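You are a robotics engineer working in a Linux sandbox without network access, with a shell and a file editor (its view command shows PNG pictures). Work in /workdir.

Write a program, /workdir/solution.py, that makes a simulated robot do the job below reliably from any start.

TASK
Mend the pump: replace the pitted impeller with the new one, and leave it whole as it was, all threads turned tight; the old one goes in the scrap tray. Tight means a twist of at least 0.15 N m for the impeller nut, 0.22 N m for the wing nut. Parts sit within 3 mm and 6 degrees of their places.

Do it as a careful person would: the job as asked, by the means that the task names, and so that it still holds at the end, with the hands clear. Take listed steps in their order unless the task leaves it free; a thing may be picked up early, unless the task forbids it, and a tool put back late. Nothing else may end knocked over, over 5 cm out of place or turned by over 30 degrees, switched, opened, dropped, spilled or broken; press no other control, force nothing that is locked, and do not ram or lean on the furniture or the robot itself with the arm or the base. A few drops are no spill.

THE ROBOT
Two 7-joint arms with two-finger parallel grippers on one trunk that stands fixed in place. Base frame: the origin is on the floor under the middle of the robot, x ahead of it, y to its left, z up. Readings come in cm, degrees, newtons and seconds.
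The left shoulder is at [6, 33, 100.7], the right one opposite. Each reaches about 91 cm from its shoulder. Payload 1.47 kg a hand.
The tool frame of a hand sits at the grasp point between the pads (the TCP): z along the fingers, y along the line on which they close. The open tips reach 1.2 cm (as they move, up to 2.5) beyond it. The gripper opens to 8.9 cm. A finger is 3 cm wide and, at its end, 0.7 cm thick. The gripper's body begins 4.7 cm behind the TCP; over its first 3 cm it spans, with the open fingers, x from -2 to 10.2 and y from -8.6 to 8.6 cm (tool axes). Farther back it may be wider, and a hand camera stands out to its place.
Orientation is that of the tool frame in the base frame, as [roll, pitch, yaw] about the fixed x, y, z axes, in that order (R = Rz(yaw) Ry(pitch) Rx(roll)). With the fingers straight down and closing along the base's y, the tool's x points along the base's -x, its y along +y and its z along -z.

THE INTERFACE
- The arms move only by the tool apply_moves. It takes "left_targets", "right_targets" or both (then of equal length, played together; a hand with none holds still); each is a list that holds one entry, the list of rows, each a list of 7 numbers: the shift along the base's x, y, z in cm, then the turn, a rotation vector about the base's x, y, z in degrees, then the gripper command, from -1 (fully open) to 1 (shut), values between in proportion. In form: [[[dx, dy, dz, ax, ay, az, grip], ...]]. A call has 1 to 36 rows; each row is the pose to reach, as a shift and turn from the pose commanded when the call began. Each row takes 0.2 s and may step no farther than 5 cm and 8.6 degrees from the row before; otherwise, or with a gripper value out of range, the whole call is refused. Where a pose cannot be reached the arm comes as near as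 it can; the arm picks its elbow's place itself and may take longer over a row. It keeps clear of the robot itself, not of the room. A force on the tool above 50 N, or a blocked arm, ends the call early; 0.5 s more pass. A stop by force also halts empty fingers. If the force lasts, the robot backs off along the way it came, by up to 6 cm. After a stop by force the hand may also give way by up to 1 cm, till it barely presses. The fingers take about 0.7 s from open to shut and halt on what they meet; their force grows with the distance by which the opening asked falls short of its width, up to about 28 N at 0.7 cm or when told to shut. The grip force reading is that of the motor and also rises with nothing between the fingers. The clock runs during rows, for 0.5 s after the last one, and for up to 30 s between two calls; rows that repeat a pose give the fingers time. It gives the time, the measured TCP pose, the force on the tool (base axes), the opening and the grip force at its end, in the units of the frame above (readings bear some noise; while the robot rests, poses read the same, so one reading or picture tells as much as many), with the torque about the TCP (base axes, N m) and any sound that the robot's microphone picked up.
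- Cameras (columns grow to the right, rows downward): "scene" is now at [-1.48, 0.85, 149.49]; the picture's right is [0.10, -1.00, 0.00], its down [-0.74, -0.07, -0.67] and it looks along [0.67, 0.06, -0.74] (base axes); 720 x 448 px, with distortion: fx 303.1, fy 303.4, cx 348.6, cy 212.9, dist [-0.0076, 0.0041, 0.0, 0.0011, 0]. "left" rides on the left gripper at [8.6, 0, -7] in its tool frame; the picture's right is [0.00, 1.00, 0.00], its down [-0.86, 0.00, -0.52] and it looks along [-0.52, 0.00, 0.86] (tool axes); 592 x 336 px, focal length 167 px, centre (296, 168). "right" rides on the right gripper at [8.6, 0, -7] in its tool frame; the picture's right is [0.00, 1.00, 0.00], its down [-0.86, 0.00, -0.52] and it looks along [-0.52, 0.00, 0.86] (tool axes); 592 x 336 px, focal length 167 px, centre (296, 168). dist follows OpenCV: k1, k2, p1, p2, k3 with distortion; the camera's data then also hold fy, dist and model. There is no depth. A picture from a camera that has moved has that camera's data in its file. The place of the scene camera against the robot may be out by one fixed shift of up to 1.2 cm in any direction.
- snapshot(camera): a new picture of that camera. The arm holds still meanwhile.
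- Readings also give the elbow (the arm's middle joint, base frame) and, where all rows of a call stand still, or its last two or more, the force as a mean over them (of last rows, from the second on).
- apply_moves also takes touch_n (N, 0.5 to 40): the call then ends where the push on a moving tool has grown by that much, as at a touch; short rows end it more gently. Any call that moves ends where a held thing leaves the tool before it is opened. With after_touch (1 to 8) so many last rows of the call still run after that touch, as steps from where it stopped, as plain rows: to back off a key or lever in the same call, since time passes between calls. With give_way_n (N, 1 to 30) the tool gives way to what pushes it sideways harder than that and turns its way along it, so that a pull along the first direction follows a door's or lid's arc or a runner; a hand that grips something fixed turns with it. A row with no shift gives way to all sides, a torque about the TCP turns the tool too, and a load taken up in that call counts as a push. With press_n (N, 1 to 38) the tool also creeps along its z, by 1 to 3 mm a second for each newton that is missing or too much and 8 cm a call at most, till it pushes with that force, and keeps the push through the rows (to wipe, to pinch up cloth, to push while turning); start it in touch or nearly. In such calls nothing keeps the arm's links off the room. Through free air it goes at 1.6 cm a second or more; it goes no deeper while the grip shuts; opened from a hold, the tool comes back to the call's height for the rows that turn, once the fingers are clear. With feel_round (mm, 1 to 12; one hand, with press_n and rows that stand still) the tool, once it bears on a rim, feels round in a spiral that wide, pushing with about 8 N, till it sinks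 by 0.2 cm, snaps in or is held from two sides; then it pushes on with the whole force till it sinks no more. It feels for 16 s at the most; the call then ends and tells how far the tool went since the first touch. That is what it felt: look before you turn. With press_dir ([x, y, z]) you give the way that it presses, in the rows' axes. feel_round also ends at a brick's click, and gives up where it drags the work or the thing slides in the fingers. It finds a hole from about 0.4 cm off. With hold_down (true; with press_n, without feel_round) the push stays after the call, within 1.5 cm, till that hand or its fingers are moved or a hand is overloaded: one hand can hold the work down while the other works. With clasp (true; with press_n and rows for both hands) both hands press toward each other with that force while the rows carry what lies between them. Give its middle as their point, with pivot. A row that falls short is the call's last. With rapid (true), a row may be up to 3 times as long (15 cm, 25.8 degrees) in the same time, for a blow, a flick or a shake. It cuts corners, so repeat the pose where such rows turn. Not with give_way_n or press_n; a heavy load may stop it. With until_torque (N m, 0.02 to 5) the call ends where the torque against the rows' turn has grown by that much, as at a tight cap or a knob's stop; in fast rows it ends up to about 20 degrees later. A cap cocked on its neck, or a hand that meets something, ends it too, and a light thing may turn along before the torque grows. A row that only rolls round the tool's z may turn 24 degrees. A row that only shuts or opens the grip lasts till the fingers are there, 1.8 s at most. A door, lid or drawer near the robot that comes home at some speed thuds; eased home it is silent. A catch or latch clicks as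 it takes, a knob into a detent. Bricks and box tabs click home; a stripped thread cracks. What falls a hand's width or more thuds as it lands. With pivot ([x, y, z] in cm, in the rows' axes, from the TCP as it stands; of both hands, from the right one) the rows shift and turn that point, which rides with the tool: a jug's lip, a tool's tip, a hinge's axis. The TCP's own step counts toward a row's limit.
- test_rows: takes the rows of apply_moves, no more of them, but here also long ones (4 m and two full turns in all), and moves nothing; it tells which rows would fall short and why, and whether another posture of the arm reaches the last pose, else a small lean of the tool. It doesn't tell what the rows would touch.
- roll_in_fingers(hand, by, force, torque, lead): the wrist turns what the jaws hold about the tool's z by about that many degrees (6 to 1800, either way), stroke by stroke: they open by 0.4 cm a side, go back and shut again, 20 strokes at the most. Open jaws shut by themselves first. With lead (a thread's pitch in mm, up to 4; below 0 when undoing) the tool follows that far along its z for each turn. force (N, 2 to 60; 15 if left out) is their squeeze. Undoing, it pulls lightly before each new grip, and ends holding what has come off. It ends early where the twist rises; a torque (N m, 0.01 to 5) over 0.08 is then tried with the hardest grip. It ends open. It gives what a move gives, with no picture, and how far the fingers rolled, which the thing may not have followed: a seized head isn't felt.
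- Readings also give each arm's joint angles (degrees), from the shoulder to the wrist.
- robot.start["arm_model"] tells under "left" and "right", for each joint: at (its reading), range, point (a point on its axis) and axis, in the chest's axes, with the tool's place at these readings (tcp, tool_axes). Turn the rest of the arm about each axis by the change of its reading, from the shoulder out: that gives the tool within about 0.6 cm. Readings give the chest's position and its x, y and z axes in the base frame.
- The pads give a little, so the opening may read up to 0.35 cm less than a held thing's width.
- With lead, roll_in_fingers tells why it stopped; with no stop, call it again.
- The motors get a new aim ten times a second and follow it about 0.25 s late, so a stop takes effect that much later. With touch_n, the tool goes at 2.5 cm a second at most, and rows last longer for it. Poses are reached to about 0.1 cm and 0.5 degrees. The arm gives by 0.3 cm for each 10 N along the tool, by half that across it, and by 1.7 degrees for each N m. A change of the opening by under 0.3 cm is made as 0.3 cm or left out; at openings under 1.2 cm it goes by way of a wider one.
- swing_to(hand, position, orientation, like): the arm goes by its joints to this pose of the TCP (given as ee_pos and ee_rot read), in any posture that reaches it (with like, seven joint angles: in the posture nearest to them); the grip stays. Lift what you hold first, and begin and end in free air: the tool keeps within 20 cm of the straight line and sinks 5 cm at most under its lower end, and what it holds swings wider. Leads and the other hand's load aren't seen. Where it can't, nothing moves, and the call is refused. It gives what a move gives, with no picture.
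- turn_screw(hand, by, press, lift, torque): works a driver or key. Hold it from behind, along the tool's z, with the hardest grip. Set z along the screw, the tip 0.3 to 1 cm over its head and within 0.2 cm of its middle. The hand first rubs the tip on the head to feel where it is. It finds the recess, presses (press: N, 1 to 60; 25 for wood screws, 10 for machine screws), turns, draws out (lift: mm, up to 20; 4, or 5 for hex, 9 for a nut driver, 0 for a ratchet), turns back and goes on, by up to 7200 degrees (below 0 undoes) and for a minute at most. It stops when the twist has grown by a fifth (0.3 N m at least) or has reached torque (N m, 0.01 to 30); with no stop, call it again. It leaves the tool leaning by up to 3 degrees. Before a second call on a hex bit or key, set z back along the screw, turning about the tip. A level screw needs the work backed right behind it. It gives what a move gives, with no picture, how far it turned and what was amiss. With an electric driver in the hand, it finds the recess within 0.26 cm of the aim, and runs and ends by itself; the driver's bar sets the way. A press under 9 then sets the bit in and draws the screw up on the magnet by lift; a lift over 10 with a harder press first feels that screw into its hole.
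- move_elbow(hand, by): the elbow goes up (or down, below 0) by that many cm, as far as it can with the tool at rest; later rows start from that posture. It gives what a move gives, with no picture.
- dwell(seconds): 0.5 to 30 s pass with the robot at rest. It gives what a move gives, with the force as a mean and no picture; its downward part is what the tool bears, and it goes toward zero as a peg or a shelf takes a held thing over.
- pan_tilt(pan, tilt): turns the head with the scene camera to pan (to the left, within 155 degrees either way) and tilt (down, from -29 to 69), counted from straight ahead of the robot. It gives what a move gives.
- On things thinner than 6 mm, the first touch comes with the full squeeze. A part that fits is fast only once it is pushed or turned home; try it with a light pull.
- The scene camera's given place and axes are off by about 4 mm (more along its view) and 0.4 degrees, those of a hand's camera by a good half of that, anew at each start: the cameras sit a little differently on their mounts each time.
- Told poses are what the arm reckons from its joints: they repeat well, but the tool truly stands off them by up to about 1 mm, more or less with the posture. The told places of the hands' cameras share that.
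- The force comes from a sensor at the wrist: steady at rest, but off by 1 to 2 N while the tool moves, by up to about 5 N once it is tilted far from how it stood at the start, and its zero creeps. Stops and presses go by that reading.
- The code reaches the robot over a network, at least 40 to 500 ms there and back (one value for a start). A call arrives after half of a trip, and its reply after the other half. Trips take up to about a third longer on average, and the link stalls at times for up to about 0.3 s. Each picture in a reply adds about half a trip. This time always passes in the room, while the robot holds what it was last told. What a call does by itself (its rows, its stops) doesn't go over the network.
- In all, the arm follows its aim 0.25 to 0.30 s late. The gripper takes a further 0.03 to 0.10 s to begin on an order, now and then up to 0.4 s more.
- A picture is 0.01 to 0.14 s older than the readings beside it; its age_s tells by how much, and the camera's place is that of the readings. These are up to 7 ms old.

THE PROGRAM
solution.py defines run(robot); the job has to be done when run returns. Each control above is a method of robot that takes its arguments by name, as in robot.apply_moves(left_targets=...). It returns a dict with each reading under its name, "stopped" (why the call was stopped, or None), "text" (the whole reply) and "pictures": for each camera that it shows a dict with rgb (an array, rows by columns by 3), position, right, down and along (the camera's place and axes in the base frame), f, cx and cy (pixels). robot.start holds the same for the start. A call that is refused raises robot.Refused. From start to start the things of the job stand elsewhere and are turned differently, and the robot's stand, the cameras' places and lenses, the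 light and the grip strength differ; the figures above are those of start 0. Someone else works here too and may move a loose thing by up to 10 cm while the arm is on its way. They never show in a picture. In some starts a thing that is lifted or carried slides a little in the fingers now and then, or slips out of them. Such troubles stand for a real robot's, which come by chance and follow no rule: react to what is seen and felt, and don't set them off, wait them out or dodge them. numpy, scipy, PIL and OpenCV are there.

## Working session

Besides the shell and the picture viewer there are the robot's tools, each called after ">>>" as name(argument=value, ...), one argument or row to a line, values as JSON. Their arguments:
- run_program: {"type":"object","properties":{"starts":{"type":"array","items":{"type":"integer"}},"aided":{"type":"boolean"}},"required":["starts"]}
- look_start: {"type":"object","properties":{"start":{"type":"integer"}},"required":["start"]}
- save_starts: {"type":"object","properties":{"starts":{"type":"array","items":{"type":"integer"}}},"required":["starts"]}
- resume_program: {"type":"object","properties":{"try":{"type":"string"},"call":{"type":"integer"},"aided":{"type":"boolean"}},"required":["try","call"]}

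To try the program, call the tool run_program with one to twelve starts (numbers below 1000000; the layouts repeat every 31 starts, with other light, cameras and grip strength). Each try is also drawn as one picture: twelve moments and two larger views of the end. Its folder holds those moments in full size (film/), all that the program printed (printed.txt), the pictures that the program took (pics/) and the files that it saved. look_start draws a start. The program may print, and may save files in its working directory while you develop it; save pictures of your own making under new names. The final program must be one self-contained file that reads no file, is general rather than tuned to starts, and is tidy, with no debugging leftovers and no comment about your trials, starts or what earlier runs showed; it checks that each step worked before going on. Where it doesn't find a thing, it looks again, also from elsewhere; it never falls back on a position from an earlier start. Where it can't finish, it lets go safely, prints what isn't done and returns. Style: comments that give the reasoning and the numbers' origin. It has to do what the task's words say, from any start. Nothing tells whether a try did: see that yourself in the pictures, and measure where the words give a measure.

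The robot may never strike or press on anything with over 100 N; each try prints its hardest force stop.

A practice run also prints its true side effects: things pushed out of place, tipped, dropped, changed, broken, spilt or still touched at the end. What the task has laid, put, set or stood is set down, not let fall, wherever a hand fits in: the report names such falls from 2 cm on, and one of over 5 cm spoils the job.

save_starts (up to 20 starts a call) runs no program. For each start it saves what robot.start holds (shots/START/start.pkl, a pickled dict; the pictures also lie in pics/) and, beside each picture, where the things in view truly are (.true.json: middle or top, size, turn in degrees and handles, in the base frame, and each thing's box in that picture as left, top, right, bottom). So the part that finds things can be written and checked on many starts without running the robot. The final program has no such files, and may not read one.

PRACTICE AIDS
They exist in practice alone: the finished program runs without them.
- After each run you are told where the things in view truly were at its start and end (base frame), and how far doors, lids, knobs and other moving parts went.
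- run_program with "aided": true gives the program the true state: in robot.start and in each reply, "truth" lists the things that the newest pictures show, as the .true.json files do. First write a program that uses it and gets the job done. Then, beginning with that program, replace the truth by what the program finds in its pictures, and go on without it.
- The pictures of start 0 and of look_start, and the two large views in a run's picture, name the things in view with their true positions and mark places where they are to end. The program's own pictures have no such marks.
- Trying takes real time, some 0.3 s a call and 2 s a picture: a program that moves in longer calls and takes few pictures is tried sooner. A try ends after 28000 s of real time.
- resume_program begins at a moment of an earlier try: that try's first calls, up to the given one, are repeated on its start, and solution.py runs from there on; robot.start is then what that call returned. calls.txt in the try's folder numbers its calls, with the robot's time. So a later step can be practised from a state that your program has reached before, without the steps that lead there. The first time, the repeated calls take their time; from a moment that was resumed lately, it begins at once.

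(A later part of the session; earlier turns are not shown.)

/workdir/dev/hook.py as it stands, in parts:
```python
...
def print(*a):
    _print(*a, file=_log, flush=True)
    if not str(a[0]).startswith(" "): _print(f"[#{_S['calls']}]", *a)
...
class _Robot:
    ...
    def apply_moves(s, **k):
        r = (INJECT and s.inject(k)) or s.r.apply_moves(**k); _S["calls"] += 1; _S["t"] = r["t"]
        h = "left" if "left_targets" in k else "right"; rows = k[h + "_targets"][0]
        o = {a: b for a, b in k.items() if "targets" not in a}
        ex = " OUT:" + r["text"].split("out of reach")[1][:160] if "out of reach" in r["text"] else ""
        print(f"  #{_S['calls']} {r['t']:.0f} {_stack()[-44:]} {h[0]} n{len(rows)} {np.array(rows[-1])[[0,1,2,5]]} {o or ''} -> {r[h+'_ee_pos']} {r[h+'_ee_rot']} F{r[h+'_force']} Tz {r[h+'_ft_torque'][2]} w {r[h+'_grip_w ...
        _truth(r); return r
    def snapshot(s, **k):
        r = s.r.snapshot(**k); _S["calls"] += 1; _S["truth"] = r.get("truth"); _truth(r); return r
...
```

>>> run_program(
  starts=[112,113,114,115,116,117,118,119,120,121,122,123],
  aided=false,
)

```text
start 112: the program ran to its end; ended at 1023 s after 447 calls; force stops 0; side effects: none; picture: runs/035_start112/film.png
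truly, at the start (base frame, cm): new impeller middle [65.2, -30.1, 75.3], turned -41.0 degrees; pump cover middle [68.0, -5.0, 83.2], turned -90.0 degrees; impeller nut middle [68.0, -5.0, 83.2], turned -90.0 degrees; wing nut middle [68.0, 1.8, 83.4], turned -90.0 degrees; wing nut middle [68.0, -11.8, 83.4], turned -90.0 degrees; scrap tray top [58.2, 11.7, 74.4], turned -77.0 degrees; scrap tray middle [58.2, 11.7, 75.5], turned -77.0 degrees
truly, at the end (base frame, cm): pump cover middle [68.1, -5.0, 83.2], turned -90.0 degrees; impeller nut middle [68.0, -5.0, 83.2], turned -58.0 degrees; wing nut middle [68.0, 1.8, 83.4], turned 73.0 degrees; wing nut middle [68.0, -11.8, 83.4], turned 82.0 degrees; pitted impeller middle [58.2, 11.6, 75.7], turned -60.0 degrees; scrap tray top [58.2, 11.7, 74.4], turned -77.0 degrees; scrap tray middle [58.2, 11.7, 75.5], turned -77.0 degrees
Trouble in the step 'fit the cover': it slipped out of the fingers.
The pump is mended.

start 113: the program ran to its end; ended at 1169 s after 472 calls; force stops 0; side effects: none; picture: runs/035_start113/film.png
truly, at the start (base frame, cm): new impeller middle [68.1, -23.0, 75.3], turned -156.0 degrees; pump cover middle [68.0, 0.0, 83.2], turned -90.0 degrees; impeller nut middle [68.0, 0.0, 83.2], turned -90.0 degrees; wing nut middle [68.0, 6.8, 83.4], turned -90.0 degrees; wing nut middle [68.0, -6.8, 83.4], turned -90.0 degrees; scrap tray top [70.7, 16.6, 74.4], turned -18.0 degrees
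truly, at the end (base frame, cm): pump cover middle [68.0, 0.1, 83.2], turned -90.0 degrees; impeller nut middle [68.0, 0.0, 83.2], turned -64.0 degrees; wing nut middle [68.0, 6.8, 83.4], turned 82.0 degrees; wing nut middle [68.0, -6.8, 83.4], turned 123.0 degrees; pitted impeller middle [70.8, 16.3, 75.7], turned -30.0 degrees; scrap tray top [70.7, 16.6, 74.4], turned -18.0 degrees
Trouble in the step 'take off the first wing nut': it slipped out of the fingers.
Trouble in the step 'scrap the pitted impeller': it slipped out of the fingers.
The pump is mended.

start 114: the program ran to its end; ended at 947 s after 428 calls; force stops 0; side effects: none; picture: runs/035_start114/film.png
truly, at the start (base frame, cm): new impeller middle [71.2, -16.6, 75.3], turned -57.0 degrees; pump cover middle [68.0, 0.0, 83.2], turned -90.0 degrees; impeller nut middle [68.0, 0.0, 83.2], turned -90.0 degrees; wing nut middle [68.0, 6.8, 83.4], turned -90.0 degrees; wing nut middle [68.0, -6.8, 83.4], turned -90.0 degrees; scrap tray top [62.2, 21.4, 74.4], turned -113.0 degrees
truly, at the end (base frame, cm): pump cover middle [68.0, 0.0, 83.2], turned -90.0 degrees; impeller nut middle [68.0, 0.0, 83.2], turned -58.0 degrees; wing nut middle [68.0, 6.8, 83.4], turned 76.0 degrees; wing nut middle [68.0, -6.8, 83.4], turned 123.0 degrees; pitted impeller middle [62.3, 21.3, 75.7], turned -90.0 degrees; scrap tray top [62.2, 21.4, 74.4], turned -113.0 degrees; scrap tray middle [62.2, 21.4, 75.5], turned -113.0 degrees
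The pump is mended.

start 115: the program ran to its end; ended at 976 s after 441 calls; force stops 0; side effects: none; picture: runs/035_start115/film.png
truly, at the start (base frame, cm): new impeller middle [67.3, -20.5, 75.3], turned -71.0 degrees; pump cover middle [68.0, -10.0, 83.2], turned -90.0 degrees; impeller nut middle [68.0, -10.0, 83.2], turned -90.0 degrees; wing nut middle [68.0, -3.2, 83.4], turned -90.0 degrees; wing nut middle [68.0, -16.8, 83.4], turned -90.0 degrees; scrap tray top [68.0, 16.8, 74.4], turned -62.0 degrees; scrap tray middle [68.0, 16.8, 75.5], turned -62.0 degrees
truly, at the end (base frame, cm): pump cover middle [68.0, -10.0, 83.2], turned -90.0 degrees; impeller nut middle [68.0, -10.0, 83.2], turned -63.0 degrees; wing nut middle [68.0, -3.2, 83.4], turned 125.0 degrees; wing nut middle [68.0, -16.8, 83.4], turned 109.0 degrees; pitted impeller middle [67.4, 16.5, 75.7], turned 106.0 degrees; scrap tray top [68.0, 16.8, 74.4], turned -62.0 degrees; scrap tray middle [68.0, 16.8, 75.5], turned -62.0 degrees
The pump is mended.

start 116: the program ran to its end; ended at 1065 s after 432 calls; force stops 0; side effects: none; picture: runs/035_start116/film.png
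truly, at the start (base frame, cm): new impeller middle [67.6, -12.6, 75.3], turned 165.0 degrees; pump cover middle [68.0, 0.0, 83.2], turned -90.0 degrees; impeller nut middle [68.0, 0.0, 83.2], turned -90.0 degrees; wing nut middle [68.0, 6.8, 83.4], turned -90.0 degrees; wing nut middle [68.0, -6.8, 83.4], turned -90.0 degrees; scrap tray top [63.9, 15.8, 74.4], turned 159.0 degrees
truly, at the end (base frame, cm): pump cover middle [68.1, 0.0, 83.2], turned -90.0 degrees; impeller nut middle [68.0, 0.0, 83.2], turned -65.0 degrees; wing nut middle [68.0, 6.8, 83.4], turned 78.0 degrees; wing nut middle [68.0, -6.8, 83.4], turned -60.0 degrees; pitted impeller middle [63.9, 15.6, 75.7], turned -150.0 degrees; scrap tray top [63.9, 15.8, 74.4], turned 159.0 degrees; scrap tray middle [63.9, 15.8, 75.5], turned 159.0 degrees
The pump is mended.

start 117: the program ran to its end; ended at 1027 s after 454 calls; force stops 0; side effects: none; picture: runs/035_start117/film.png
truly, at the start (base frame, cm): new impeller middle [59.2, -23.7, 75.3], turned -21.0 degrees; pump cover middle [68.0, 5.0, 83.2], turned -90.0 degrees; impeller nut middle [68.0, 5.0, 83.2], turned -90.0 degrees; wing nut middle [68.0, 11.8, 83.4], turned -90.0 degrees; wing nut middle [68.0, -1.8, 83.4], turned -90.0 degrees; scrap tray top [63.8, 23.0, 74.4], turned 116.0 degrees
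truly, at the end (base frame, cm): pump cover middle [68.1, 5.0, 83.2], turned -90.0 degrees; impeller nut middle [68.0, 5.0, 83.2], turned -66.0 degrees; wing nut middle [68.0, 11.8, 83.4], turned 82.0 degrees; wing nut middle [68.0, -1.8, 83.4], turned 123.0 degrees; pitted impeller middle [63.7, 22.6, 75.7], turned -90.0 degrees; scrap tray top [63.8, 23.0, 74.4], turned 116.0 degrees; scrap tray middle [63.8, 23.0, 75.5], turned 116.0 degrees
The pump is mended.

start 118: the program ran to its end; ended at 1030 s after 469 calls; force stops 0; side effects: none; picture: runs/035_start118/film.png
truly, at the start (base frame, cm): new impeller middle [69.2, -13.1, 75.3], turned 116.0 degrees; pump cover middle [68.0, 5.0, 83.2], turned -90.0 degrees; wing nut middle [68.0, 11.8, 83.4], turned -90.0 degrees; wing nut middle [68.0, -1.8, 83.4], turned -90.0 degrees; scrap tray top [76.4, 26.6, 74.4], turned -101.0 degrees
truly, at the end (base frame, cm): pump cover middle [68.1, 5.0, 83.2], turned -90.0 degrees; impeller nut middle [68.0, 5.0, 83.2], turned -79.0 degrees; wing nut middle [68.0, 11.8, 83.4], turned 84.0 degrees; wing nut middle [68.0, -1.8, 83.4], turned 123.0 degrees; pitted impeller middle [76.8, 26.7, 75.7], turned -90.0 degrees; scrap tray top [76.4, 26.6, 74.4], turned -101.0 degrees
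Trouble in the step 'screw on the first wing nut': it slipped out of the fingers.
The pump is mended.

start 119: the program ran to its end; ended at 1129 s after 455 calls; force stops 0; side effects: none; picture: runs/035_start119/film.png
truly, at the start (base frame, cm): new impeller middle [72.3, -12.1, 75.3], turned -71.0 degrees; pump cover middle [68.0, 0.0, 83.2], turned -90.0 degrees; impeller nut middle [68.0, 0.0, 83.2], turned -90.0 degrees; wing nut middle [68.0, 6.8, 83.4], turned -90.0 degrees; wing nut middle [68.0, -6.8, 83.4], turned -90.0 degrees; scrap tray top [62.0, 24.0, 74.4], turned -129.0 degrees; scrap tray middle [62.0, 24.0, 75.5], turned -129.0 degrees
truly, at the end (base frame, cm): pump cover middle [68.0, 0.0, 83.2], turned -90.0 degrees; impeller nut middle [68.0, 0.0, 83.2], turned -57.0 degrees; wing nut middle [68.0, 6.8, 83.4], turned -104.0 degrees; wing nut middle [68.0, -6.8, 83.4], turned 118.0 degrees; pitted impeller middle [62.0, 23.7, 75.7], turned -90.0 degrees; scrap tray top [62.0, 24.0, 74.4], turned -129.0 degrees; scrap tray middle [62.0, 24.0, 75.5], turned -129.0 degrees
Trouble in the step 'take off the first wing nut': it slipped out of the fingers.
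The pump is mended.

start 120: the program ran to its end; ended at 1099 s after 461 calls; force stops 0; side effects: none; picture: runs/035_start120/film.png
truly, at the start (base frame, cm): new impeller middle [69.0, -20.7, 75.3], turned -75.0 degrees; pump cover middle [68.0, 5.0, 83.2], turned -90.0 degrees; wing nut middle [68.0, 11.8, 83.4], turned -90.0 degrees; wing nut middle [68.0, -1.8, 83.4], turned -90.0 degrees; scrap tray top [67.3, 23.7, 74.4], turned -84.0 degrees; scrap tray middle [67.3, 23.7, 75.5], turned -84.0 degrees
truly, at the end (base frame, cm): pump cover middle [67.9, 5.0, 83.2], turned -90.0 degrees; impeller nut middle [68.0, 5.0, 83.2], turned -57.0 degrees; wing nut middle [68.0, 11.8, 83.4], turned 82.0 degrees; wing nut middle [68.0, -1.8, 83.4], turned 127.0 degrees; pitted impeller middle [67.3, 23.7, 75.7], turned -90.0 degrees; scrap tray top [67.3, 23.7, 74.4], turned -84.0 degrees; scrap tray middle [67.3, 23.7, 75.5], turned -84.0 degrees
The pump is mended.

start 121: the program ran to its end; ended at 973 s after 418 calls; force stops 0; side effects: none; picture: runs/035_start121/film.png
truly, at the start (base frame, cm): new impeller middle [65.0, -12.6, 75.3], turned 112.0 degrees; pump cover middle [68.0, 0.0, 83.2], turned -90.0 degrees; impeller nut middle [68.0, 0.0, 83.2], turned -90.0 degrees; wing nut middle [68.0, 6.8, 83.4], turned -90.0 degrees; wing nut middle [68.0, -6.8, 83.4], turned -90.0 degrees; scrap tray top [67.2, 25.2, 74.4], turned -77.0 degrees
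truly, at the end (base frame, cm): pump cover middle [68.1, 0.0, 83.2], turned -90.0 degrees; impeller nut middle [68.0, 0.0, 83.2], turned -132.0 degrees; wing nut middle [68.0, 6.8, 83.4], turned 77.0 degrees; wing nut middle [68.0, -6.8, 83.4], turned 121.0 degrees; pitted impeller middle [67.2, 25.0, 75.7], turned -90.0 degrees; scrap tray top [67.2, 25.2, 74.4], turned -77.0 degrees; scrap tray middle [67.2, 25.2, 75.5], turned -77.0 degrees
The pump is mended.

start 122: the program ran to its end; ended at 1128 s after 462 calls; force stops 0; side effects: none; picture: runs/035_start122/film.png
truly, at the start (base frame, cm): new impeller middle [58.0, -4.3, 75.3], turned -69.0 degrees; pump cover middle [68.0, -5.0, 83.2], turned -90.0 degrees; wing nut middle [68.0, 1.8, 83.4], turned -90.0 degrees; wing nut middle [68.0, -11.8, 83.4], turned -90.0 degrees; scrap tray top [66.9, 21.2, 74.4], turned -52.0 degrees
truly, at the end (base frame, cm): pump cover middle [68.1, -5.0, 83.2], turned -90.0 degrees; wing nut middle [68.0, 1.8, 83.4], turned 76.0 degrees; wing nut middle [68.0, -11.8, 83.4], turned 117.0 degrees; pitted impeller middle [66.9, 21.4, 75.7], turned -90.0 degrees; scrap tray top [66.9, 21.2, 74.4], turned -52.0 degrees; scrap tray middle [66.9, 21.2, 75.5], turned -52.0 degrees
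The pump is mended.

start 123: the program ran to its end; ended at 1185 s after 473 calls; force stops 0; side effects: none; picture: runs/035_start123/film.png
truly, at the start (base frame, cm): new impeller middle [63.8, -26.5, 75.3], turned -54.0 degrees; pump cover middle [68.0, 0.0, 83.2], turned -90.0 degrees; impeller nut middle [68.0, 0.0, 83.2], turned -90.0 degrees; wing nut middle [68.0, 6.8, 83.4], turned -90.0 degrees; wing nut middle [68.0, -6.8, 83.4], turned -90.0 degrees; scrap tray top [69.5, 17.0, 74.4], turned -114.0 degrees; scrap tray middle [69.5, 17.0, 75.5], turned -114.0 degrees
truly, at the end (base frame, cm): pump cover middle [68.1, 0.1, 83.2], turned -90.0 degrees; impeller nut middle [68.0, 0.0, 83.2], turned -61.0 degrees; wing nut middle [68.0, 6.8, 83.4], turned 81.0 degrees; wing nut middle [68.0, -6.8, 83.4], turned 121.0 degrees; pitted impeller middle [69.4, 17.0, 75.7], turned -34.0 degrees; scrap tray top [69.5, 17.0, 74.4], turned -114.0 degrees
Trouble in the step 'scrap the pitted impeller': it slipped out of the fingers.
Trouble in the step 'screw on the first wing nut': it slipped out of the fingers.
The pump is mended.
```

```bash
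cd /workdir; ls runs/035_start121 runs/035_start121/film | head -40; wc -l runs/035_start121/calls.txt; sed -n 1,12p runs/035_start121/calls.txt | cut -c1-300; cat runs/035_start121/printed.txt; ls dev | head -80
```

```text
runs/035_start121:
calls.txt
film
film.png
pics
printed.txt
solution.py

runs/035_start121/film:
00_0s.png
01_37s.png
02_80s.png
03_123s.png
04_180s.png
05_256s.png
06_307s.png
07_422s.png
08_582s.png
09_725s.png
10_850s.png
11_973s.png
418 runs/035_start121/calls.txt
1 2.9 s apply_moves
2 5.8 s apply_moves
3 5.9 s snapshot
4 6.9 s apply_moves
5 9.6 s swing_to
6 10.7 s apply_moves
7 10.8 s snapshot
8 13.0 s apply_moves
9 13.2 s snapshot
10 17.6 s apply_moves
11 17.7 s snapshot
12 22.1 s apply_moves
The pump is mended.
dims.py
drops.py
e10.py
e11.py
e2.py
e3.py
e4.py
e5.py
e6.py
e7.py
e8.py
e9.py
env.py
hook.py
imp.pkl
lg.sh
mounts.pkl
moved.py
scen.py
shapes0.py
slips.py
sub.py
t1.py
t10.py
t11.py
t12.py
t13.py
t14.py
t15.py
t16.py
t2.py
t20.pkl
t20.py
t21.py
t22.py
t23.py
t24.py
t25.py
t26.py
t27.py
t28.py
t29.py
t3.py
t30.py
t31.py
t32.py
t4.py
t5.py
t6.py
t7.py
t8.py
t9.py
vz.py
```

View /workdir/runs/035_start121/film.png

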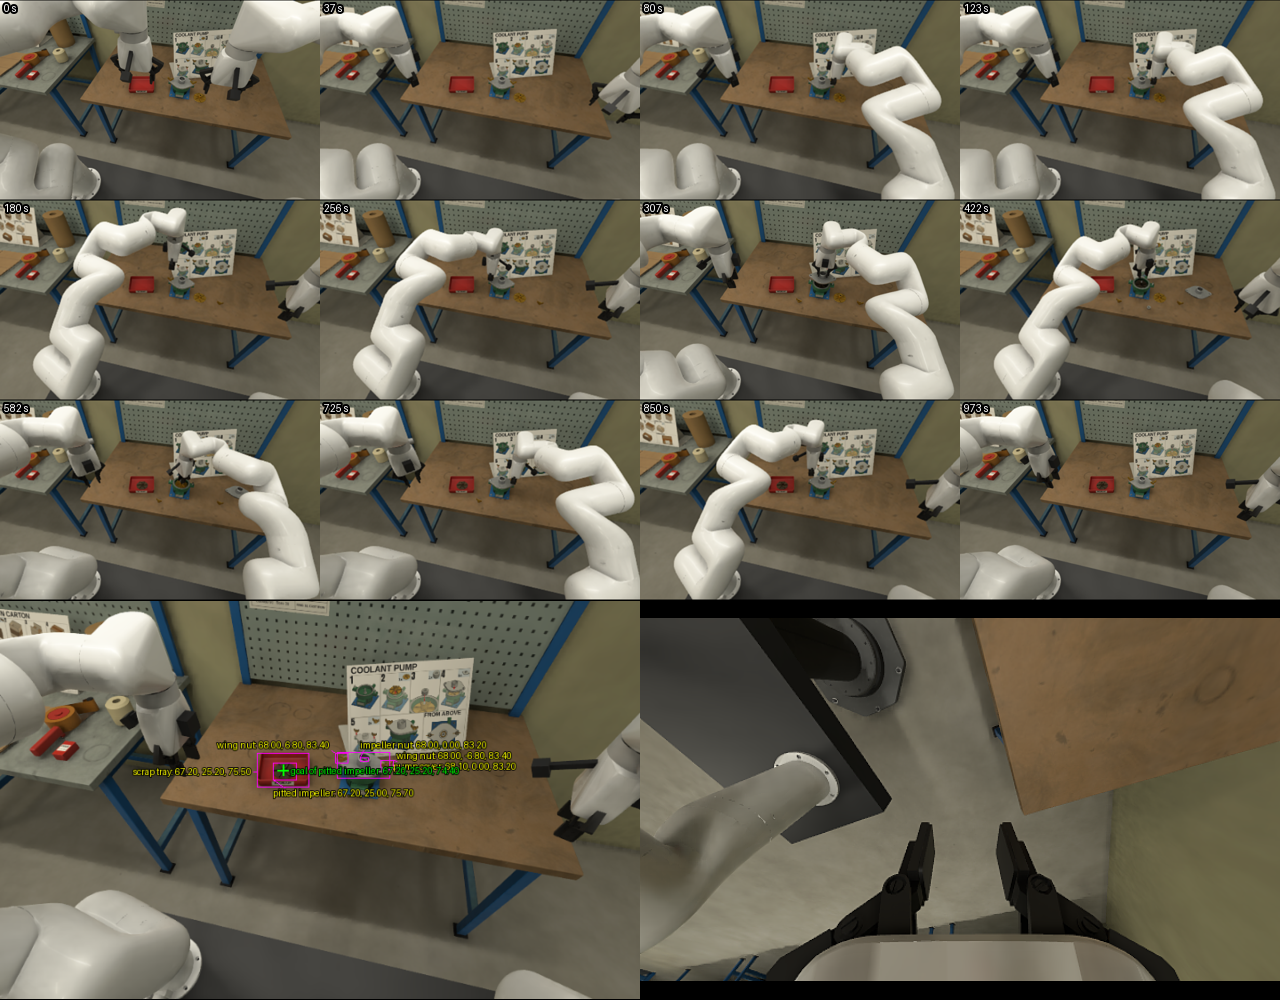

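```bash
cd /workdir; cat dev/hook.py; cat build.sh scen.sh; for s in 121 120; do echo == $s; awk '{d=$2-p; p=$2; printf "%s:%s:%.1f ", $1, substr($4,1,2), d}' runs/035_start$s/calls.txt | fold -w 220; echo; done
```

```text
# ---- development hook ----
import pickle as _pk, traceback as _tb, inspect as _ins, sys as _sys
np.set_printoptions(precision=2, suppress=True, linewidth=220)
_S = {"n": 0, "calls": 0, "truth": None, "t": 0, "seen": {}, "depth": 0}
INJECT = None
_print = print; _log = open("log.txt", "w")
def print(*a):
    _print(*a, file=_log, flush=True)
    if not str(a[0]).startswith(" "): _print(f"[#{_S['calls']}]", *a)
def _stack():
    return ">".join(f.function for f in _ins.stack()[::-1] if f.function in vars(Job) and f.function not in ("run", "insist"))
def _truth(reply):
    for x in reply.get("truth") or []:
        if "centre" in x and x["name"] != "leaflet":
            key = (x["name"], tuple(x["centre"]), x["yaw"], x["tilt"])
            if key not in _S["seen"]:
                _S["seen"][key] = 1
                print("            T", x["name"], x["centre"][:2], "foot", x["foot_top_z"][0], "yaw", x["yaw"], "tilt", x["tilt"])
class _Robot:
    def __init__(s, r): s.r = r; s.start = r.start; s.Refused = r.Refused; _truth(r.start)
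    def inject(s, k):
        """Let a carried part fall after a random way, as a slip would."""
        h = "left" if "left_targets" in k else "right"; hand = _S["job"].hands[h == "right"]; rows = np.array(k[h + "_targets"][0])
        if not hand.part: _S["way"] = None; return None
        if _S.get("way") is None:
            armed = _rng.random() < INJECT["p"].get(hand.part.name, 0) and _S.get("drops", 0) < INJECT["max"]
            _S["way"] = _rng.uniform(*INJECT["range"]) if armed else 1e9
        ways = np.cumsum(np.linalg.norm(np.diff(np.vstack([[0, 0, 0], rows[:, :3]]), axis=0), axis=1))
        if ways[-1] < _S["way"] or len(k) > 1: _S["way"] -= ways[-1]; return None
        i = int(np.argmax(ways >= _S["way"])); rows = rows[:i + 2]; rows[i:, 6] = grip_for(hand.opening + 0.9)
        rows = np.vstack([rows, rows[-1], rows[-1]]); rows[-1, 6] = 1
        r = dict(s.r.apply_moves(**{h + "_targets": [rows.tolist()]})); r["stopped"] = "the held thing left the tool"
        _S["drops"] = _S.get("drops", 0) + 1; print("DROP", hand.part.name, "from", hand.aim + rows[i, :3], _stack()); return r
    def apply_moves(s, **k):
        r = (INJECT and s.inject(k)) or s.r.apply_moves(**k); _S["calls"] += 1; _S["t"] = r["t"]
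        h = "left" if "left_targets" in k else "right"; rows = k[h + "_targets"][0]
        o = {a: b for a, b in k.items() if "targets" not in a}
        ex = " OUT:" + r["text"].split("out of reach")[1][:160] if "out of reach" in r["text"] else ""
        print(f"  #{_S['calls']} {r['t']:.0f} {_stack()[-44:]} {h[0]} n{len(rows)} {np.array(rows[-1])[[0,1,2,5]]} {o or ''} -> {r[h+'_ee_pos']} {r[h+'_ee_rot']} F{r[h+'_force']} Tz {r[h+'_ft_torque'][2]} w {r[h+'_grip_width']} g {r[h+'_gripper_force']} q {r[h+'_joint angles'][2]:.0f} {r[h+'_joint angles'][6]:.0f}", (r["stopped"] or "")[:90], ex)
        _truth(r); return r
    def snapshot(s, **k):
        r = s.r.snapshot(**k); _S["calls"] += 1; _S["truth"] = r.get("truth"); _truth(r); return r
    def swing_to(s, **k):
        r = s.r.swing_to(**k); _S["calls"] += 1; h = k["hand"]; print(f"  #{_S['calls']} {r['t']:.0f} swing", h, np.array(k["position"]), r[h + "_ee_pos"], r[h + "_ee_rot"], r[h + "_joint angles"]); return r
    def pan_tilt(s, **k): _S["calls"] += 1; return s.r.pan_tilt(**k)
_vi = View.__init__
def _view(self, picture, mount=np.zeros(6), hand=None):
    _vi(self, picture, mount, hand); _S["n"] += 1; self.id = _S["n"]
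    p = {k: v for k, v in picture.items() if k != "rgb"}; p["png"] = cv2.imencode(".png", picture["rgb"])[1].tobytes()
    _pk.dump({"pic": p, "mount": np.array(mount), "hand": hand and (np.array(hand[0]), hand[1].as_quat(), hand[2]), "truth": _S["truth"], "where": _stack()}, open(f"v{self.id:03d}.pkl", "wb"))
    print(f"  #{_S['calls']} VIEW {self.id} {_stack()}")
View.__init__ = _view
def _name(shape): return next((k for k, v in globals().items() if v is shape), None) or next(f"{p.name}/{p.tilt}" for q in _S["job"].parts for p in q.postures if p.shape is shape)
_m, _f, _v = match, fit, vane_yaw
def match(views, shape, near, radius, avoid=(), turn=None):
    r = _m(views, shape, near, radius, avoid, turn)
    if len(views) == 1 or r[0] > 0.3: print(f"      match v{views[0].id} {_name(shape)} near {np.array(near)} r{radius} -> {r[0]:.2f} {r[1]}")
    return r
def fit(views, shape, pose, freedom, mount=None):
    r = _f(views, shape, pose, freedom, mount); print(f"      fit v{views[0].id} {_name(shape)} from {np.array(pose)} -> {r[0]} q {r[1]:.2f}", r[2] if mount is not None else ""); return r
def vane_yaw(views, pose):
    r = _v(views, pose); print(f"      vanes v{views[0].id} -> {r[0]:.1f} {r[1]:.2f}"); return r
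def run(robot):
    try:
        global _rng; _rng = np.random.default_rng(int(abs(sum(robot.start["left_ee_pos"]) * 1000)) + (INJECT or {}).get("seed", 0))
        _S["job"] = Job(_Robot(robot)); _S["job"].run()
    except Exception:
        print("CRASH", _tb.format_exc())
    print("END t", _S["t"])
#!/bin/bash
# build.sh [debug [python line to append]]
cd /workdir; cat src/[1-9]_*.py > solution.py; [ "$1" = debug ] && cat dev/hook.py >> solution.py; [ -n "$2" ] && echo "$2" >> solution.py
python3 -m pyflakes solution.py 2>/dev/null; python3 -c "import ast;ast.parse(open('/workdir/solution.py').read())"; wc -l solution.py
#!/bin/bash
cd /workdir; ./build.sh debug; cat dev/scen.py >> solution.py; echo "$1" >> solution.py
== 121
1:ap:2.9 2:ap:2.9 3:sn:0.1 4:ap:1.0 5:sw:2.7 6:ap:1.1 7:sn:0.1 8:ap:2.2 9:sn:0.2 10:ap:4.4 11:sn:0.1 12:ap:4.4 13:sn:0.2 14:ap:4.4 15:sn:0.2 16:ap:1.7 17:ap:1.0 18:ap:2.1 19:ap:1.2 20:ap:4.5 21:ap:0.9 22:sw:2.8 23:ap:1.3
 24:sn:0.1 25:ap:4.4 26:sn:0.2 27:ap:4.4 28:sn:0.1 29:ap:4.4 30:sn:0.2 31:ap:2.0 32:ap:1.3 33:sn:0.2 34:ap:1.5 35:ap:2.3 36:ap:1.3 37:ap:2.5 38:ap:5.3 39:ap:2.3 40:ap:4.7 41:ap:2.3 42:ap:5.0 43:ap:2.3 44:ap:4.9 45:ap:2.3
 46:ap:4.7 47:ap:2.3 48:ap:4.9 49:ap:2.3 50:ap:5.4 51:ap:2.2 52:ap:4.6 53:ap:2.3 54:ap:4.9 55:ap:2.3 56:ap:4.5 57:ap:2.3 58:ap:4.9 59:ap:2.3 60:ap:4.9 61:ap:2.3 62:ap:1.7 63:ap:1.7 64:sn:0.2 65:ap:3.3 66:ap:1.5 67:ap:4.8
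 68:ap:1.1 69:ap:1.1 70:sn:0.2 71:ap:1.6 72:ap:3.1 73:ap:0.9 74:sw:5.3 75:ap:1.1 76:ap:1.1 77:sn:0.1 78:ap:1.5 79:ap:2.2 80:ap:1.3 81:ap:2.3 82:ap:4.5 83:ap:2.3 84:ap:4.5 85:ap:2.3 86:ap:5.0 87:ap:2.2 88:ap:4.6 89:ap:2.3
 90:ap:4.5 91:ap:2.3 92:ap:4.5 93:ap:2.3 94:ap:4.7 95:ap:2.3 96:ap:4.7 97:ap:2.3 98:ap:4.3 99:ap:2.3 100:ap:4.5 101:ap:2.3 102:ap:4.3 103:ap:2.3 104:ap:4.5 105:ap:2.3 106:ap:1.7 107:ap:1.0 108:sn:0.2 109:ap:2.8 110:ap:1.
7 111:ap:4.8 112:ap:1.9 113:ap:1.1 114:sn:0.2 115:ap:1.5 116:ap:3.5 117:ap:0.9 118:sw:3.2 119:ap:1.0 120:ap:1.1 121:sn:0.2 122:ap:1.3 123:ap:2.3 124:ap:1.6 125:ap:1.9 126:ap:1.0 127:sn:0.2 128:ap:3.9 129:ap:1.4 130:ap:4.
9 131:ap:1.1 132:ap:1.0 133:sn:0.2 134:ap:1.5 135:ap:3.6 136:sn:0.2 137:ap:4.4 138:sn:0.2 139:ap:1.2 140:ap:1.1 141:sn:0.1 142:ap:1.1 143:ap:2.3 144:ap:1.3 145:ap:2.9 146:ap:5.7 147:ap:2.9 148:ap:5.1 149:ap:2.9 150:ap:5.
7 151:ap:2.9 152:ap:5.2 153:ap:2.8 154:ap:5.2 155:ap:3.0 156:ap:5.1 157:ap:2.9 158:ap:5.1 159:ap:3.1 160:ap:1.7 161:ap:1.0 162:sn:0.2 163:ap:2.1 164:ap:1.5 165:ap:4.9 166:ap:1.0 167:ap:1.1 168:sn:0.2 169:ap:1.6 170:ap:3.
7 171:ap:0.9 172:sw:2.7 173:ap:1.3 174:ap:1.1 175:sn:0.1 176:ap:2.2 177:ap:3.1 178:ap:1.2 179:ap:2.7 180:ap:1.0 181:ap:2.7 182:sn:0.2 183:ap:1.1 184:ap:1.3 185:ap:4.7 186:ap:1.1 187:ap:1.1 188:sn:0.1 189:ap:1.5 190:ap:3.
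3 191:ap:0.9 192:sw:6.5 193:ap:1.1 194:ap:1.1 195:sn:0.1 196:ap:1.4 197:sn:0.2 198:ap:1.0 199:ap:2.7 200:sn:0.2 201:ap:1.0 202:ap:1.3 203:ap:1.7 204:ap:2.1 205:sn:0.1 206:ap:1.3 207:ap:4.6 208:ap:1.1 209:ap:1.1 210:sn:0.
2 211:ap:1.5 212:ap:2.5 213:ap:1.4 214:sn:0.1 215:ap:1.7 216:sn:0.1 217:ap:1.0 218:ap:2.7 219:sn:0.2 220:ap:1.0 221:ap:1.1 222:ap:1.7 223:ap:5.9 224:ap:5.9 225:sn:0.1 226:ap:1.3 227:ap:2.3 228:ap:3.0 229:ap:0.9 230:ap:0.
8 231:ap:4.5 232:ap:3.3 233:ap:4.5 234:ap:2.9 235:ap:4.3 236:ap:3.7 237:ap:4.5 238:ap:5.5 239:ap:4.3 240:ap:5.6 241:ap:4.4 242:ap:5.5 243:ap:4.5 244:ap:5.4 245:ap:1.1 246:ap:3.7 247:ap:1.0 248:ap:1.1 249:ap:1.1 250:ap:1.
1 251:ap:1.1 252:ap:1.1 253:ap:1.1 254:ap:1.1 255:ap:1.1 256:ap:1.1 257:ap:1.1 258:ap:1.0 259:ap:1.1 260:ap:1.1 261:ap:1.1 262:ap:2.7 263:ap:5.7 264:ap:4.4 265:ap:5.5 266:ap:4.3 267:ap:5.8 268:ap:4.5 269:ap:6.2 270:ap:4.
7 271:ap:6.3 272:ap:4.3 273:ap:6.3 274:ap:1.0 275:ap:1.1 276:sn:0.2 277:ap:1.1 278:ap:4.4 279:ap:1.1 280:sn:0.2 281:ap:1.6 282:sn:0.1 283:ap:1.1 284:ap:2.7 285:sn:0.2 286:ap:1.1 287:ap:1.6 288:ap:1.7 289:ap:3.7 290:sn:0.
2 291:ap:1.2 292:ap:3.2 293:ap:1.1 294:ap:1.2 295:sn:0.2 296:ap:1.4 297:ap:3.9 298:ap:1.5 299:sn:0.1 300:ap:1.8 301:sn:0.2 302:ap:1.2 303:ap:2.6 304:sn:0.2 305:ap:1.2 306:ap:1.3 307:ap:1.7 308:ap:3.1 309:sn:0.1 310:ap:1.
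3 311:ap:2.2 312:ap:2.9 313:ap:0.9 314:ap:0.9 315:ap:4.5 316:ap:3.5 317:ap:4.1 318:ap:3.5 319:ap:4.1 320:ap:2.7 321:ap:4.4 322:ap:4.3 323:ap:3.9 324:ap:3.1 325:ap:4.7 326:ap:2.3 327:ap:4.1 328:ap:2.4 329:ap:4.0 330:ap:7.
1 331:ap:3.9 332:ap:4.3 333:ap:3.9 334:ap:4.7 335:ap:4.6 336:ap:5.5 337:ap:1.3 338:ap:3.7 339:ap:1.1 340:ap:1.1 341:ap:1.1 342:ap:1.0 343:ap:1.1 344:ap:1.1 345:ap:1.1 346:ap:1.1 347:ap:1.1 348:ap:1.1 349:ap:1.1 350:ap:1.
1 351:ap:1.1 352:ap:1.1 353:sn:0.1 354:ap:1.6 355:ap:4.1 356:ap:0.9 357:sw:1.8 358:ap:1.1 359:ap:1.1 360:sn:0.2 361:ap:1.8 362:sn:0.1 363:ap:1.2 364:ap:2.7 365:sn:0.2 366:ap:1.2 367:ap:1.3 368:ap:1.6 369:ap:1.9 370:sn:0.
1 371:ap:1.3 372:ap:2.4 373:ap:2.8 374:ap:0.9 375:ap:0.9 376:ap:4.1 377:ap:3.1 378:ap:4.1 379:ap:3.2 380:ap:4.1 381:ap:3.1 382:ap:4.1 383:ap:2.7 384:ap:4.0 385:ap:3.5 386:ap:3.9 387:ap:2.3 388:ap:4.1 389:ap:2.3 390:ap:4.
1 391:ap:5.9 392:ap:4.1 393:ap:5.9 394:ap:4.0 395:ap:4.7 396:ap:3.9 397:ap:4.4 398:ap:1.3 399:ap:3.6 400:ap:1.1 401:ap:1.1 402:ap:1.1 403:ap:1.1 404:ap:1.1 405:ap:1.1 406:ap:1.1 407:ap:1.1 408:ap:1.1 409:ap:1.1 410:ap:1.
0 411:ap:1.1 412:ap:1.1 413:ap:1.3 414:ap:1.1 415:sn:0.2 416:ap:1.5 417:ap:0.9 418:ap:4.2 
== 120
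1:ap:2.5 2:ap:3.0 3:sn:0.3 4:ap:1.1 5:sw:2.6 6:ap:1.2 7:sn:0.2 8:ap:2.3 9:sn:0.3 10:ap:4.5 11:sn:0.2 12:ap:4.6 13:sn:0.3 14:ap:4.5 15:sn:0.3 16:ap:1.6 17:ap:1.0 18:ap:2.4 19:ap:1.2 20:ap:4.4 21:ap:0.9 22:sw:2.8 23:ap:1.4
 24:sn:0.3 25:ap:4.5 26:sn:0.3 27:ap:4.5 28:sn:0.2 29:ap:4.5 30:sn:0.3 31:ap:2.0 32:ap:1.4 33:sn:0.3 34:ap:1.5 35:ap:2.4 36:ap:1.4 37:ap:2.3 38:ap:4.6 39:ap:2.4 40:ap:5.0 41:ap:2.5 42:ap:4.8 43:ap:2.6 44:ap:4.8 45:ap:2.3
 46:ap:5.1 47:ap:2.4 48:ap:4.8 49:ap:2.4 50:ap:5.0 51:ap:2.4 52:ap:4.8 53:ap:2.5 54:ap:5.0 55:ap:2.5 56:ap:5.0 57:ap:2.4 58:ap:4.8 59:ap:2.4 60:ap:4.8 61:ap:2.5 62:ap:1.8 63:ap:1.2 64:sn:0.2 65:ap:4.7 66:ap:1.8 67:ap:5.0
 68:ap:1.3 69:ap:1.2 70:sn:0.3 71:ap:1.7 72:ap:3.8 73:ap:0.9 74:sw:5.4 75:ap:1.2 76:ap:1.2 77:sn:0.3 78:ap:1.5 79:ap:2.4 80:ap:1.4 81:ap:2.3 82:ap:4.6 83:ap:2.5 84:ap:5.5 85:ap:2.4 86:ap:4.9 87:ap:2.5 88:ap:5.0 89:ap:2.4
 90:ap:5.0 91:ap:2.4 92:ap:4.6 93:ap:2.4 94:ap:5.0 95:ap:2.3 96:ap:5.2 97:ap:2.3 98:ap:4.6 99:ap:2.4 100:ap:4.4 101:ap:2.3 102:ap:5.0 103:ap:2.6 104:ap:5.0 105:ap:2.4 106:ap:1.8 107:ap:1.1 108:sn:0.3 109:ap:6.2 110:ap:6.
0 111:ap:1.6 112:ap:4.9 113:ap:1.4 114:ap:1.1 115:sn:0.3 116:ap:1.8 117:ap:4.3 118:ap:4.4 119:ap:1.2 120:sn:0.3 121:ap:1.5 122:ap:2.3 123:ap:1.7 124:ap:1.8 125:ap:1.1 126:sn:0.3 127:ap:4.3 128:ap:1.5 129:ap:5.0 130:ap:1.
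2 131:ap:1.2 132:sn:0.2 133:ap:1.8 134:ap:4.0 135:sn:0.2 136:ap:4.6 137:sn:0.2 138:ap:1.4 139:ap:1.2 140:sn:0.3 141:ap:1.2 142:ap:2.4 143:ap:1.3 144:ap:3.0 145:ap:5.2 146:ap:3.0 147:ap:4.8 148:ap:3.0 149:ap:4.8 150:ap:3.
0 151:ap:5.0 152:ap:2.9 153:ap:5.4 154:ap:3.0 155:ap:5.0 156:ap:3.0 157:ap:5.0 158:ap:3.0 159:ap:1.8 160:ap:1.1 161:sn:0.3 162:ap:5.2 163:ap:5.0 164:ap:1.6 165:ap:4.9 166:ap:1.2 167:ap:1.2 168:sn:0.3 169:ap:1.5 170:ap:2.
0 171:ap:1.0 172:sn:0.2 173:ap:1.6 174:ap:2.4 175:ap:1.2 176:ap:2.5 177:ap:1.3 178:ap:2.4 179:sn:0.3 180:ap:1.2 181:ap:1.5 182:ap:5.0 183:ap:1.1 184:ap:1.3 185:sn:0.3 186:ap:1.6 187:ap:3.4 188:ap:0.9 189:sw:2.2 190:ap:1.
2 191:ap:1.2 192:sn:0.3 193:ap:1.5 194:sn:0.3 195:ap:1.1 196:ap:2.8 197:sn:0.3 198:ap:1.1 199:ap:1.2 200:ap:1.8 201:sn:0.3 202:ap:2.5 203:ap:1.4 204:ap:4.9 205:ap:1.1 206:ap:1.2 207:sn:0.3 208:ap:1.5 209:ap:3.0 210:ap:1.
0 211:sw:2.9 212:ap:1.2 213:sn:0.2 214:ap:1.6 215:sn:0.2 216:ap:1.3 217:ap:2.8 218:sn:0.2 219:ap:1.2 220:ap:1.2 221:ap:1.8 222:ap:3.0 223:sn:0.2 224:ap:1.8 225:ap:4.8 226:ap:1.1 227:ap:1.2 228:sn:0.3 229:ap:1.4 230:ap:5.
0 231:ap:1.0 232:sn:0.2 233:ap:1.8 234:sn:0.3 235:ap:1.1 236:ap:2.8 237:sn:0.3 238:ap:1.1 239:ap:1.2 240:ap:1.7 241:ap:5.2 242:ap:5.2 243:sn:0.2 244:ap:1.4 245:ap:2.7 246:ap:3.0 247:ap:0.9 248:ap:1.0 249:ap:5.0 250:ap:3.
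0 251:ap:4.4 252:ap:2.9 253:ap:4.4 254:ap:3.8 255:ap:4.6 256:ap:5.6 257:ap:4.5 258:ap:5.6 259:ap:4.4 260:ap:5.6 261:ap:4.5 262:ap:5.1 263:ap:1.1 264:ap:3.6 265:ap:1.2 266:ap:1.3 267:ap:1.2 268:ap:1.1 269:ap:1.2 270:ap:1.
2 271:ap:1.2 272:ap:1.1 273:ap:1.2 274:ap:1.2 275:ap:1.2 276:ap:1.1 277:ap:1.2 278:ap:1.2 279:ap:1.2 280:ap:1.2 281:ap:1.2 282:ap:1.1 283:ap:3.2 284:ap:6.4 285:ap:5.5 286:ap:5.6 287:ap:4.8 288:ap:5.6 289:ap:4.4 290:ap:5.
5 291:ap:4.6 292:ap:5.6 293:ap:4.4 294:ap:5.6 295:ap:1.1 296:ap:2.0 297:sn:0.2 298:ap:1.4 299:ap:6.4 300:ap:1.3 301:sn:0.3 302:ap:1.6 303:sn:0.2 304:ap:1.3 305:ap:2.8 306:sn:0.2 307:ap:1.3 308:ap:1.8 309:ap:1.8 310:ap:4.
0 311:sn:0.2 312:ap:1.2 313:ap:2.3 314:ap:7.8 315:ap:1.0 316:ap:0.9 317:ap:1.2 318:ap:1.2 319:sn:0.2 320:ap:1.6 321:ap:4.4 322:ap:0.9 323:sw:2.2 324:ap:1.1 325:ap:1.2 326:sn:0.3 327:ap:1.9 328:sn:0.3 329:ap:1.3 330:ap:2.
8 331:sn:0.2 332:ap:1.4 333:ap:1.4 334:ap:1.7 335:ap:2.3 336:sn:0.3 337:ap:1.5 338:ap:2.2 339:ap:3.0 340:ap:1.0 341:ap:1.0 342:ap:4.2 343:ap:3.2 344:ap:4.2 345:ap:3.5 346:ap:4.2 347:ap:2.5 348:ap:4.0 349:ap:3.1 350:ap:4.
2 351:ap:2.4 352:ap:4.0 353:ap:3.7 354:ap:4.1 355:ap:3.6 356:ap:4.0 357:ap:5.2 358:ap:4.2 359:ap:4.3 360:ap:4.0 361:ap:7.2 362:ap:4.2 363:ap:3.7 364:ap:1.2 365:ap:3.8 366:ap:1.2 367:ap:1.1 368:ap:1.2 369:ap:1.2 370:ap:1.
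1 371:ap:1.2 372:ap:1.2 373:ap:1.2 374:ap:1.1 375:ap:1.2 376:ap:1.2 377:sn:0.2 378:ap:1.8 379:ap:4.5 380:ap:1.0 381:sw:2.5 382:ap:2.0 383:ap:1.1 384:sn:0.3 385:ap:2.0 386:sn:0.2 387:ap:1.4 388:ap:2.8 389:sn:0.2 390:ap:1.
3 391:ap:1.4 392:ap:1.8 393:sn:0.3 394:ap:1.5 395:ap:1.6 396:ap:4.8 397:ap:1.6 398:ap:1.2 399:sn:0.3 400:ap:1.7 401:ap:4.4 402:ap:4.4 403:sn:0.2 404:ap:2.0 405:sn:0.2 406:ap:1.4 407:ap:2.7 408:sn:0.3 409:ap:1.3 410:ap:1.
4 411:ap:1.8 412:ap:6.4 413:ap:6.4 414:sn:0.3 415:ap:1.5 416:ap:2.2 417:ap:2.9 418:ap:1.0 419:ap:1.0 420:ap:4.2 421:ap:2.7 422:ap:4.2 423:ap:3.6 424:ap:4.0 425:ap:2.4 426:ap:4.1 427:ap:3.3 428:ap:4.0 429:ap:2.5 430:ap:4.
2 431:ap:3.3 432:ap:4.1 433:ap:2.4 434:ap:4.2 435:ap:4.7 436:ap:4.2 437:ap:4.4 438:ap:4.2 439:ap:5.5 440:ap:4.0 441:ap:3.9 442:ap:1.2 443:ap:3.8 444:ap:1.2 445:ap:1.1 446:ap:1.2 447:ap:1.2 448:ap:1.2 449:ap:1.1 450:ap:1.
2 451:ap:1.2 452:ap:1.2 453:ap:1.1 454:ap:1.2 455:ap:1.2 456:ap:1.4 457:ap:1.1 458:sn:0.3 459:ap:1.6 460:ap:1.0 461:ap:4.0 
```

```bash
cd /workdir; md5sum solution.py runs/035_start121/solution.py runs/034_start100/solution.py; cp solution.py /tmp/solution_final_034.py; ls runs/035_start121/pics | wc -l; ls runs/035_start121/pics | grep png | tr '\n' ' '; cat dev/lg.sh; ls runs/033_start32
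```

```text
54116ba0729bd7f16b7ee79f07653a6b  solution.py
54116ba0729bd7f16b7ee79f07653a6b  runs/035_start121/solution.py
54116ba0729bd7f16b7ee79f07653a6b  runs/034_start100/solution.py
110
000_left.png 000_right.png 000_scene.png 004_scene.png 008_left.png 011_left.png 013_left.png 016_left.png 018_left.png 030_right.png 032_right.png 035_right.png 037_right.png 041_right.png 084_scene.png 091_right.png 099_left.png 137_scene.png 143_left.png 151_right.png 157_scene.png 163_right.png 167_right.png 169_right.png 172_right.png 196_scene.png 202_right.png 210_left.png 217_left.png 224_left.png 231_right.png 233_right.png 236_right.png 242_right.png 247_right.png 251_right.png 253_right.png 256_right.png 263_right.png 319_right.png 323_right.png 325_right.png 328_right.png 333_right.png 339_right.png 343_right.png 345_right.png 348_right.png 353_right.png 400_right.png 407_left.png 409_left.png 412_left.png 418_left.png 465_left.png #!/bin/bash
# lg.sh run from to : log lines between calls
f=/workdir/runs/$1/log.txt; [ -f $f ] || f=/workdir/runs/$1/printed.txt
awk -v a=$2 -v b=$3 '/^  #[0-9]+ /{n=substr($1,2)+0} n>=a && n<=b' $f | sed -E 's/stopped in row ([0-9]+) \([a-z ]+\): (.{28}).*/STOP\1 \2/; s/ Tz [-0-9.]+ w/ w/; s/ q -?[0-9]+ -?[0-9]+//; s/ +/ /g' | cut -c1-${4:-200}
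calls.txt
film
film.png
log.txt
pics
printed.txt
solution.py
v001.pkl
v002.pkl
v003.pkl
v004.pkl
v005.pkl
v006.pkl
v007.pkl
v008.pkl
v009.pkl
v010.pkl
v011.pkl
v012.pkl
v013.pkl
v014.pkl
v015.pkl
v016.pkl
v017.pkl
v018.pkl
v019.pkl
v020.pkl
v021.pkl
v022.pkl
v023.pkl
v024.pkl
v025.pkl
v026.pkl
v027.pkl
v028.pkl
v029.pkl
v030.pkl
v031.pkl
v032.pkl
v033.pkl
v034.pkl
v035.pkl
v036.pkl
v037.pkl
v038.pkl
v039.pkl
v040.pkl
v041.pkl
v042.pkl
v043.pkl
v044.pkl
v045.pkl
v046.pkl
v047.pkl
v048.pkl
v049.pkl
v050.pkl
v051.pkl
v052.pkl
v053.pkl
v054.pkl
v055.pkl
v056.pkl
v057.pkl
v058.pkl
v059.pkl
v060.pkl
v061.pkl
v062.pkl
v063.pkl
v064.pkl
v065.pkl
v066.pkl
v067.pkl
v068.pkl
v069.pkl
v070.pkl
v071.pkl
v072.pkl
v073.pkl
v074.pkl
v075.pkl
v076.pkl
v077.pkl
```

```bash
cd /workdir; cat > solution.py <<'EOF'
import numpy as np
def run(robot):
    h = "right"
    def nut():
        r = robot.snapshot(camera=h)
        return [(x["centre"], x["yaw"], x["foot_top_z"]) for x in r.get("truth") or [] if x["name"] == "impeller nut" and "centre" in x]
    def go(rows, **k):
        r = robot.apply_moves(right_targets=[rows], **k)
        snd = [l for l in r["text"].splitlines() if "sound" in l.lower() or "heard" in l.lower()]
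        return r, f"yaw {r[h+'_ee_rot'][2]} Tz {r[h+'_ft_torque'][2]} Fz {r[h+'_force'][2]} w {r[h+'_grip_width']} g {r[h+'_gripper_force']} q7 {r[h+'_joint angles'][6]} {r['stopped'] or ''} {snd or ''}"
    def roll(a, g, step): 
        n = max(1, int(np.ceil(abs(a) / step))); return [[0, 0, 0, 0, 0, a * i / n, g] for i in range(1, n + 1)]
    wide = 1 - 2 * 3.4 / 8.87
    r, s = go([[0, 0, 0, 0, 0, 0, 1]]); print("as left", s, nut())
    for k in range(6):
        r, s = go([[0, 0, 0, 0, 0, 0, wide]]); print("open", s)
        back = 120 + r[h + "_joint angles"][6]
        go(roll(back, wide, 22.5) + [[0, 0, 0, 0, 0, back, 1]])
        r, s = go(roll(-240, 1, 10)); print("stroke", k, s, nut())
    r, s = go([[0, 0, 0, 0, 0, 0, wide]]); print("open", s, nut())
    go([[0, 0, 0, 0, 0, 0, 1]])
    for k in range(14):
        r, s = go(roll(3, 1, 1.5)); print("undo", k, s, nut() if k % 2 else "")
EOF
```

```text
(no output)
```

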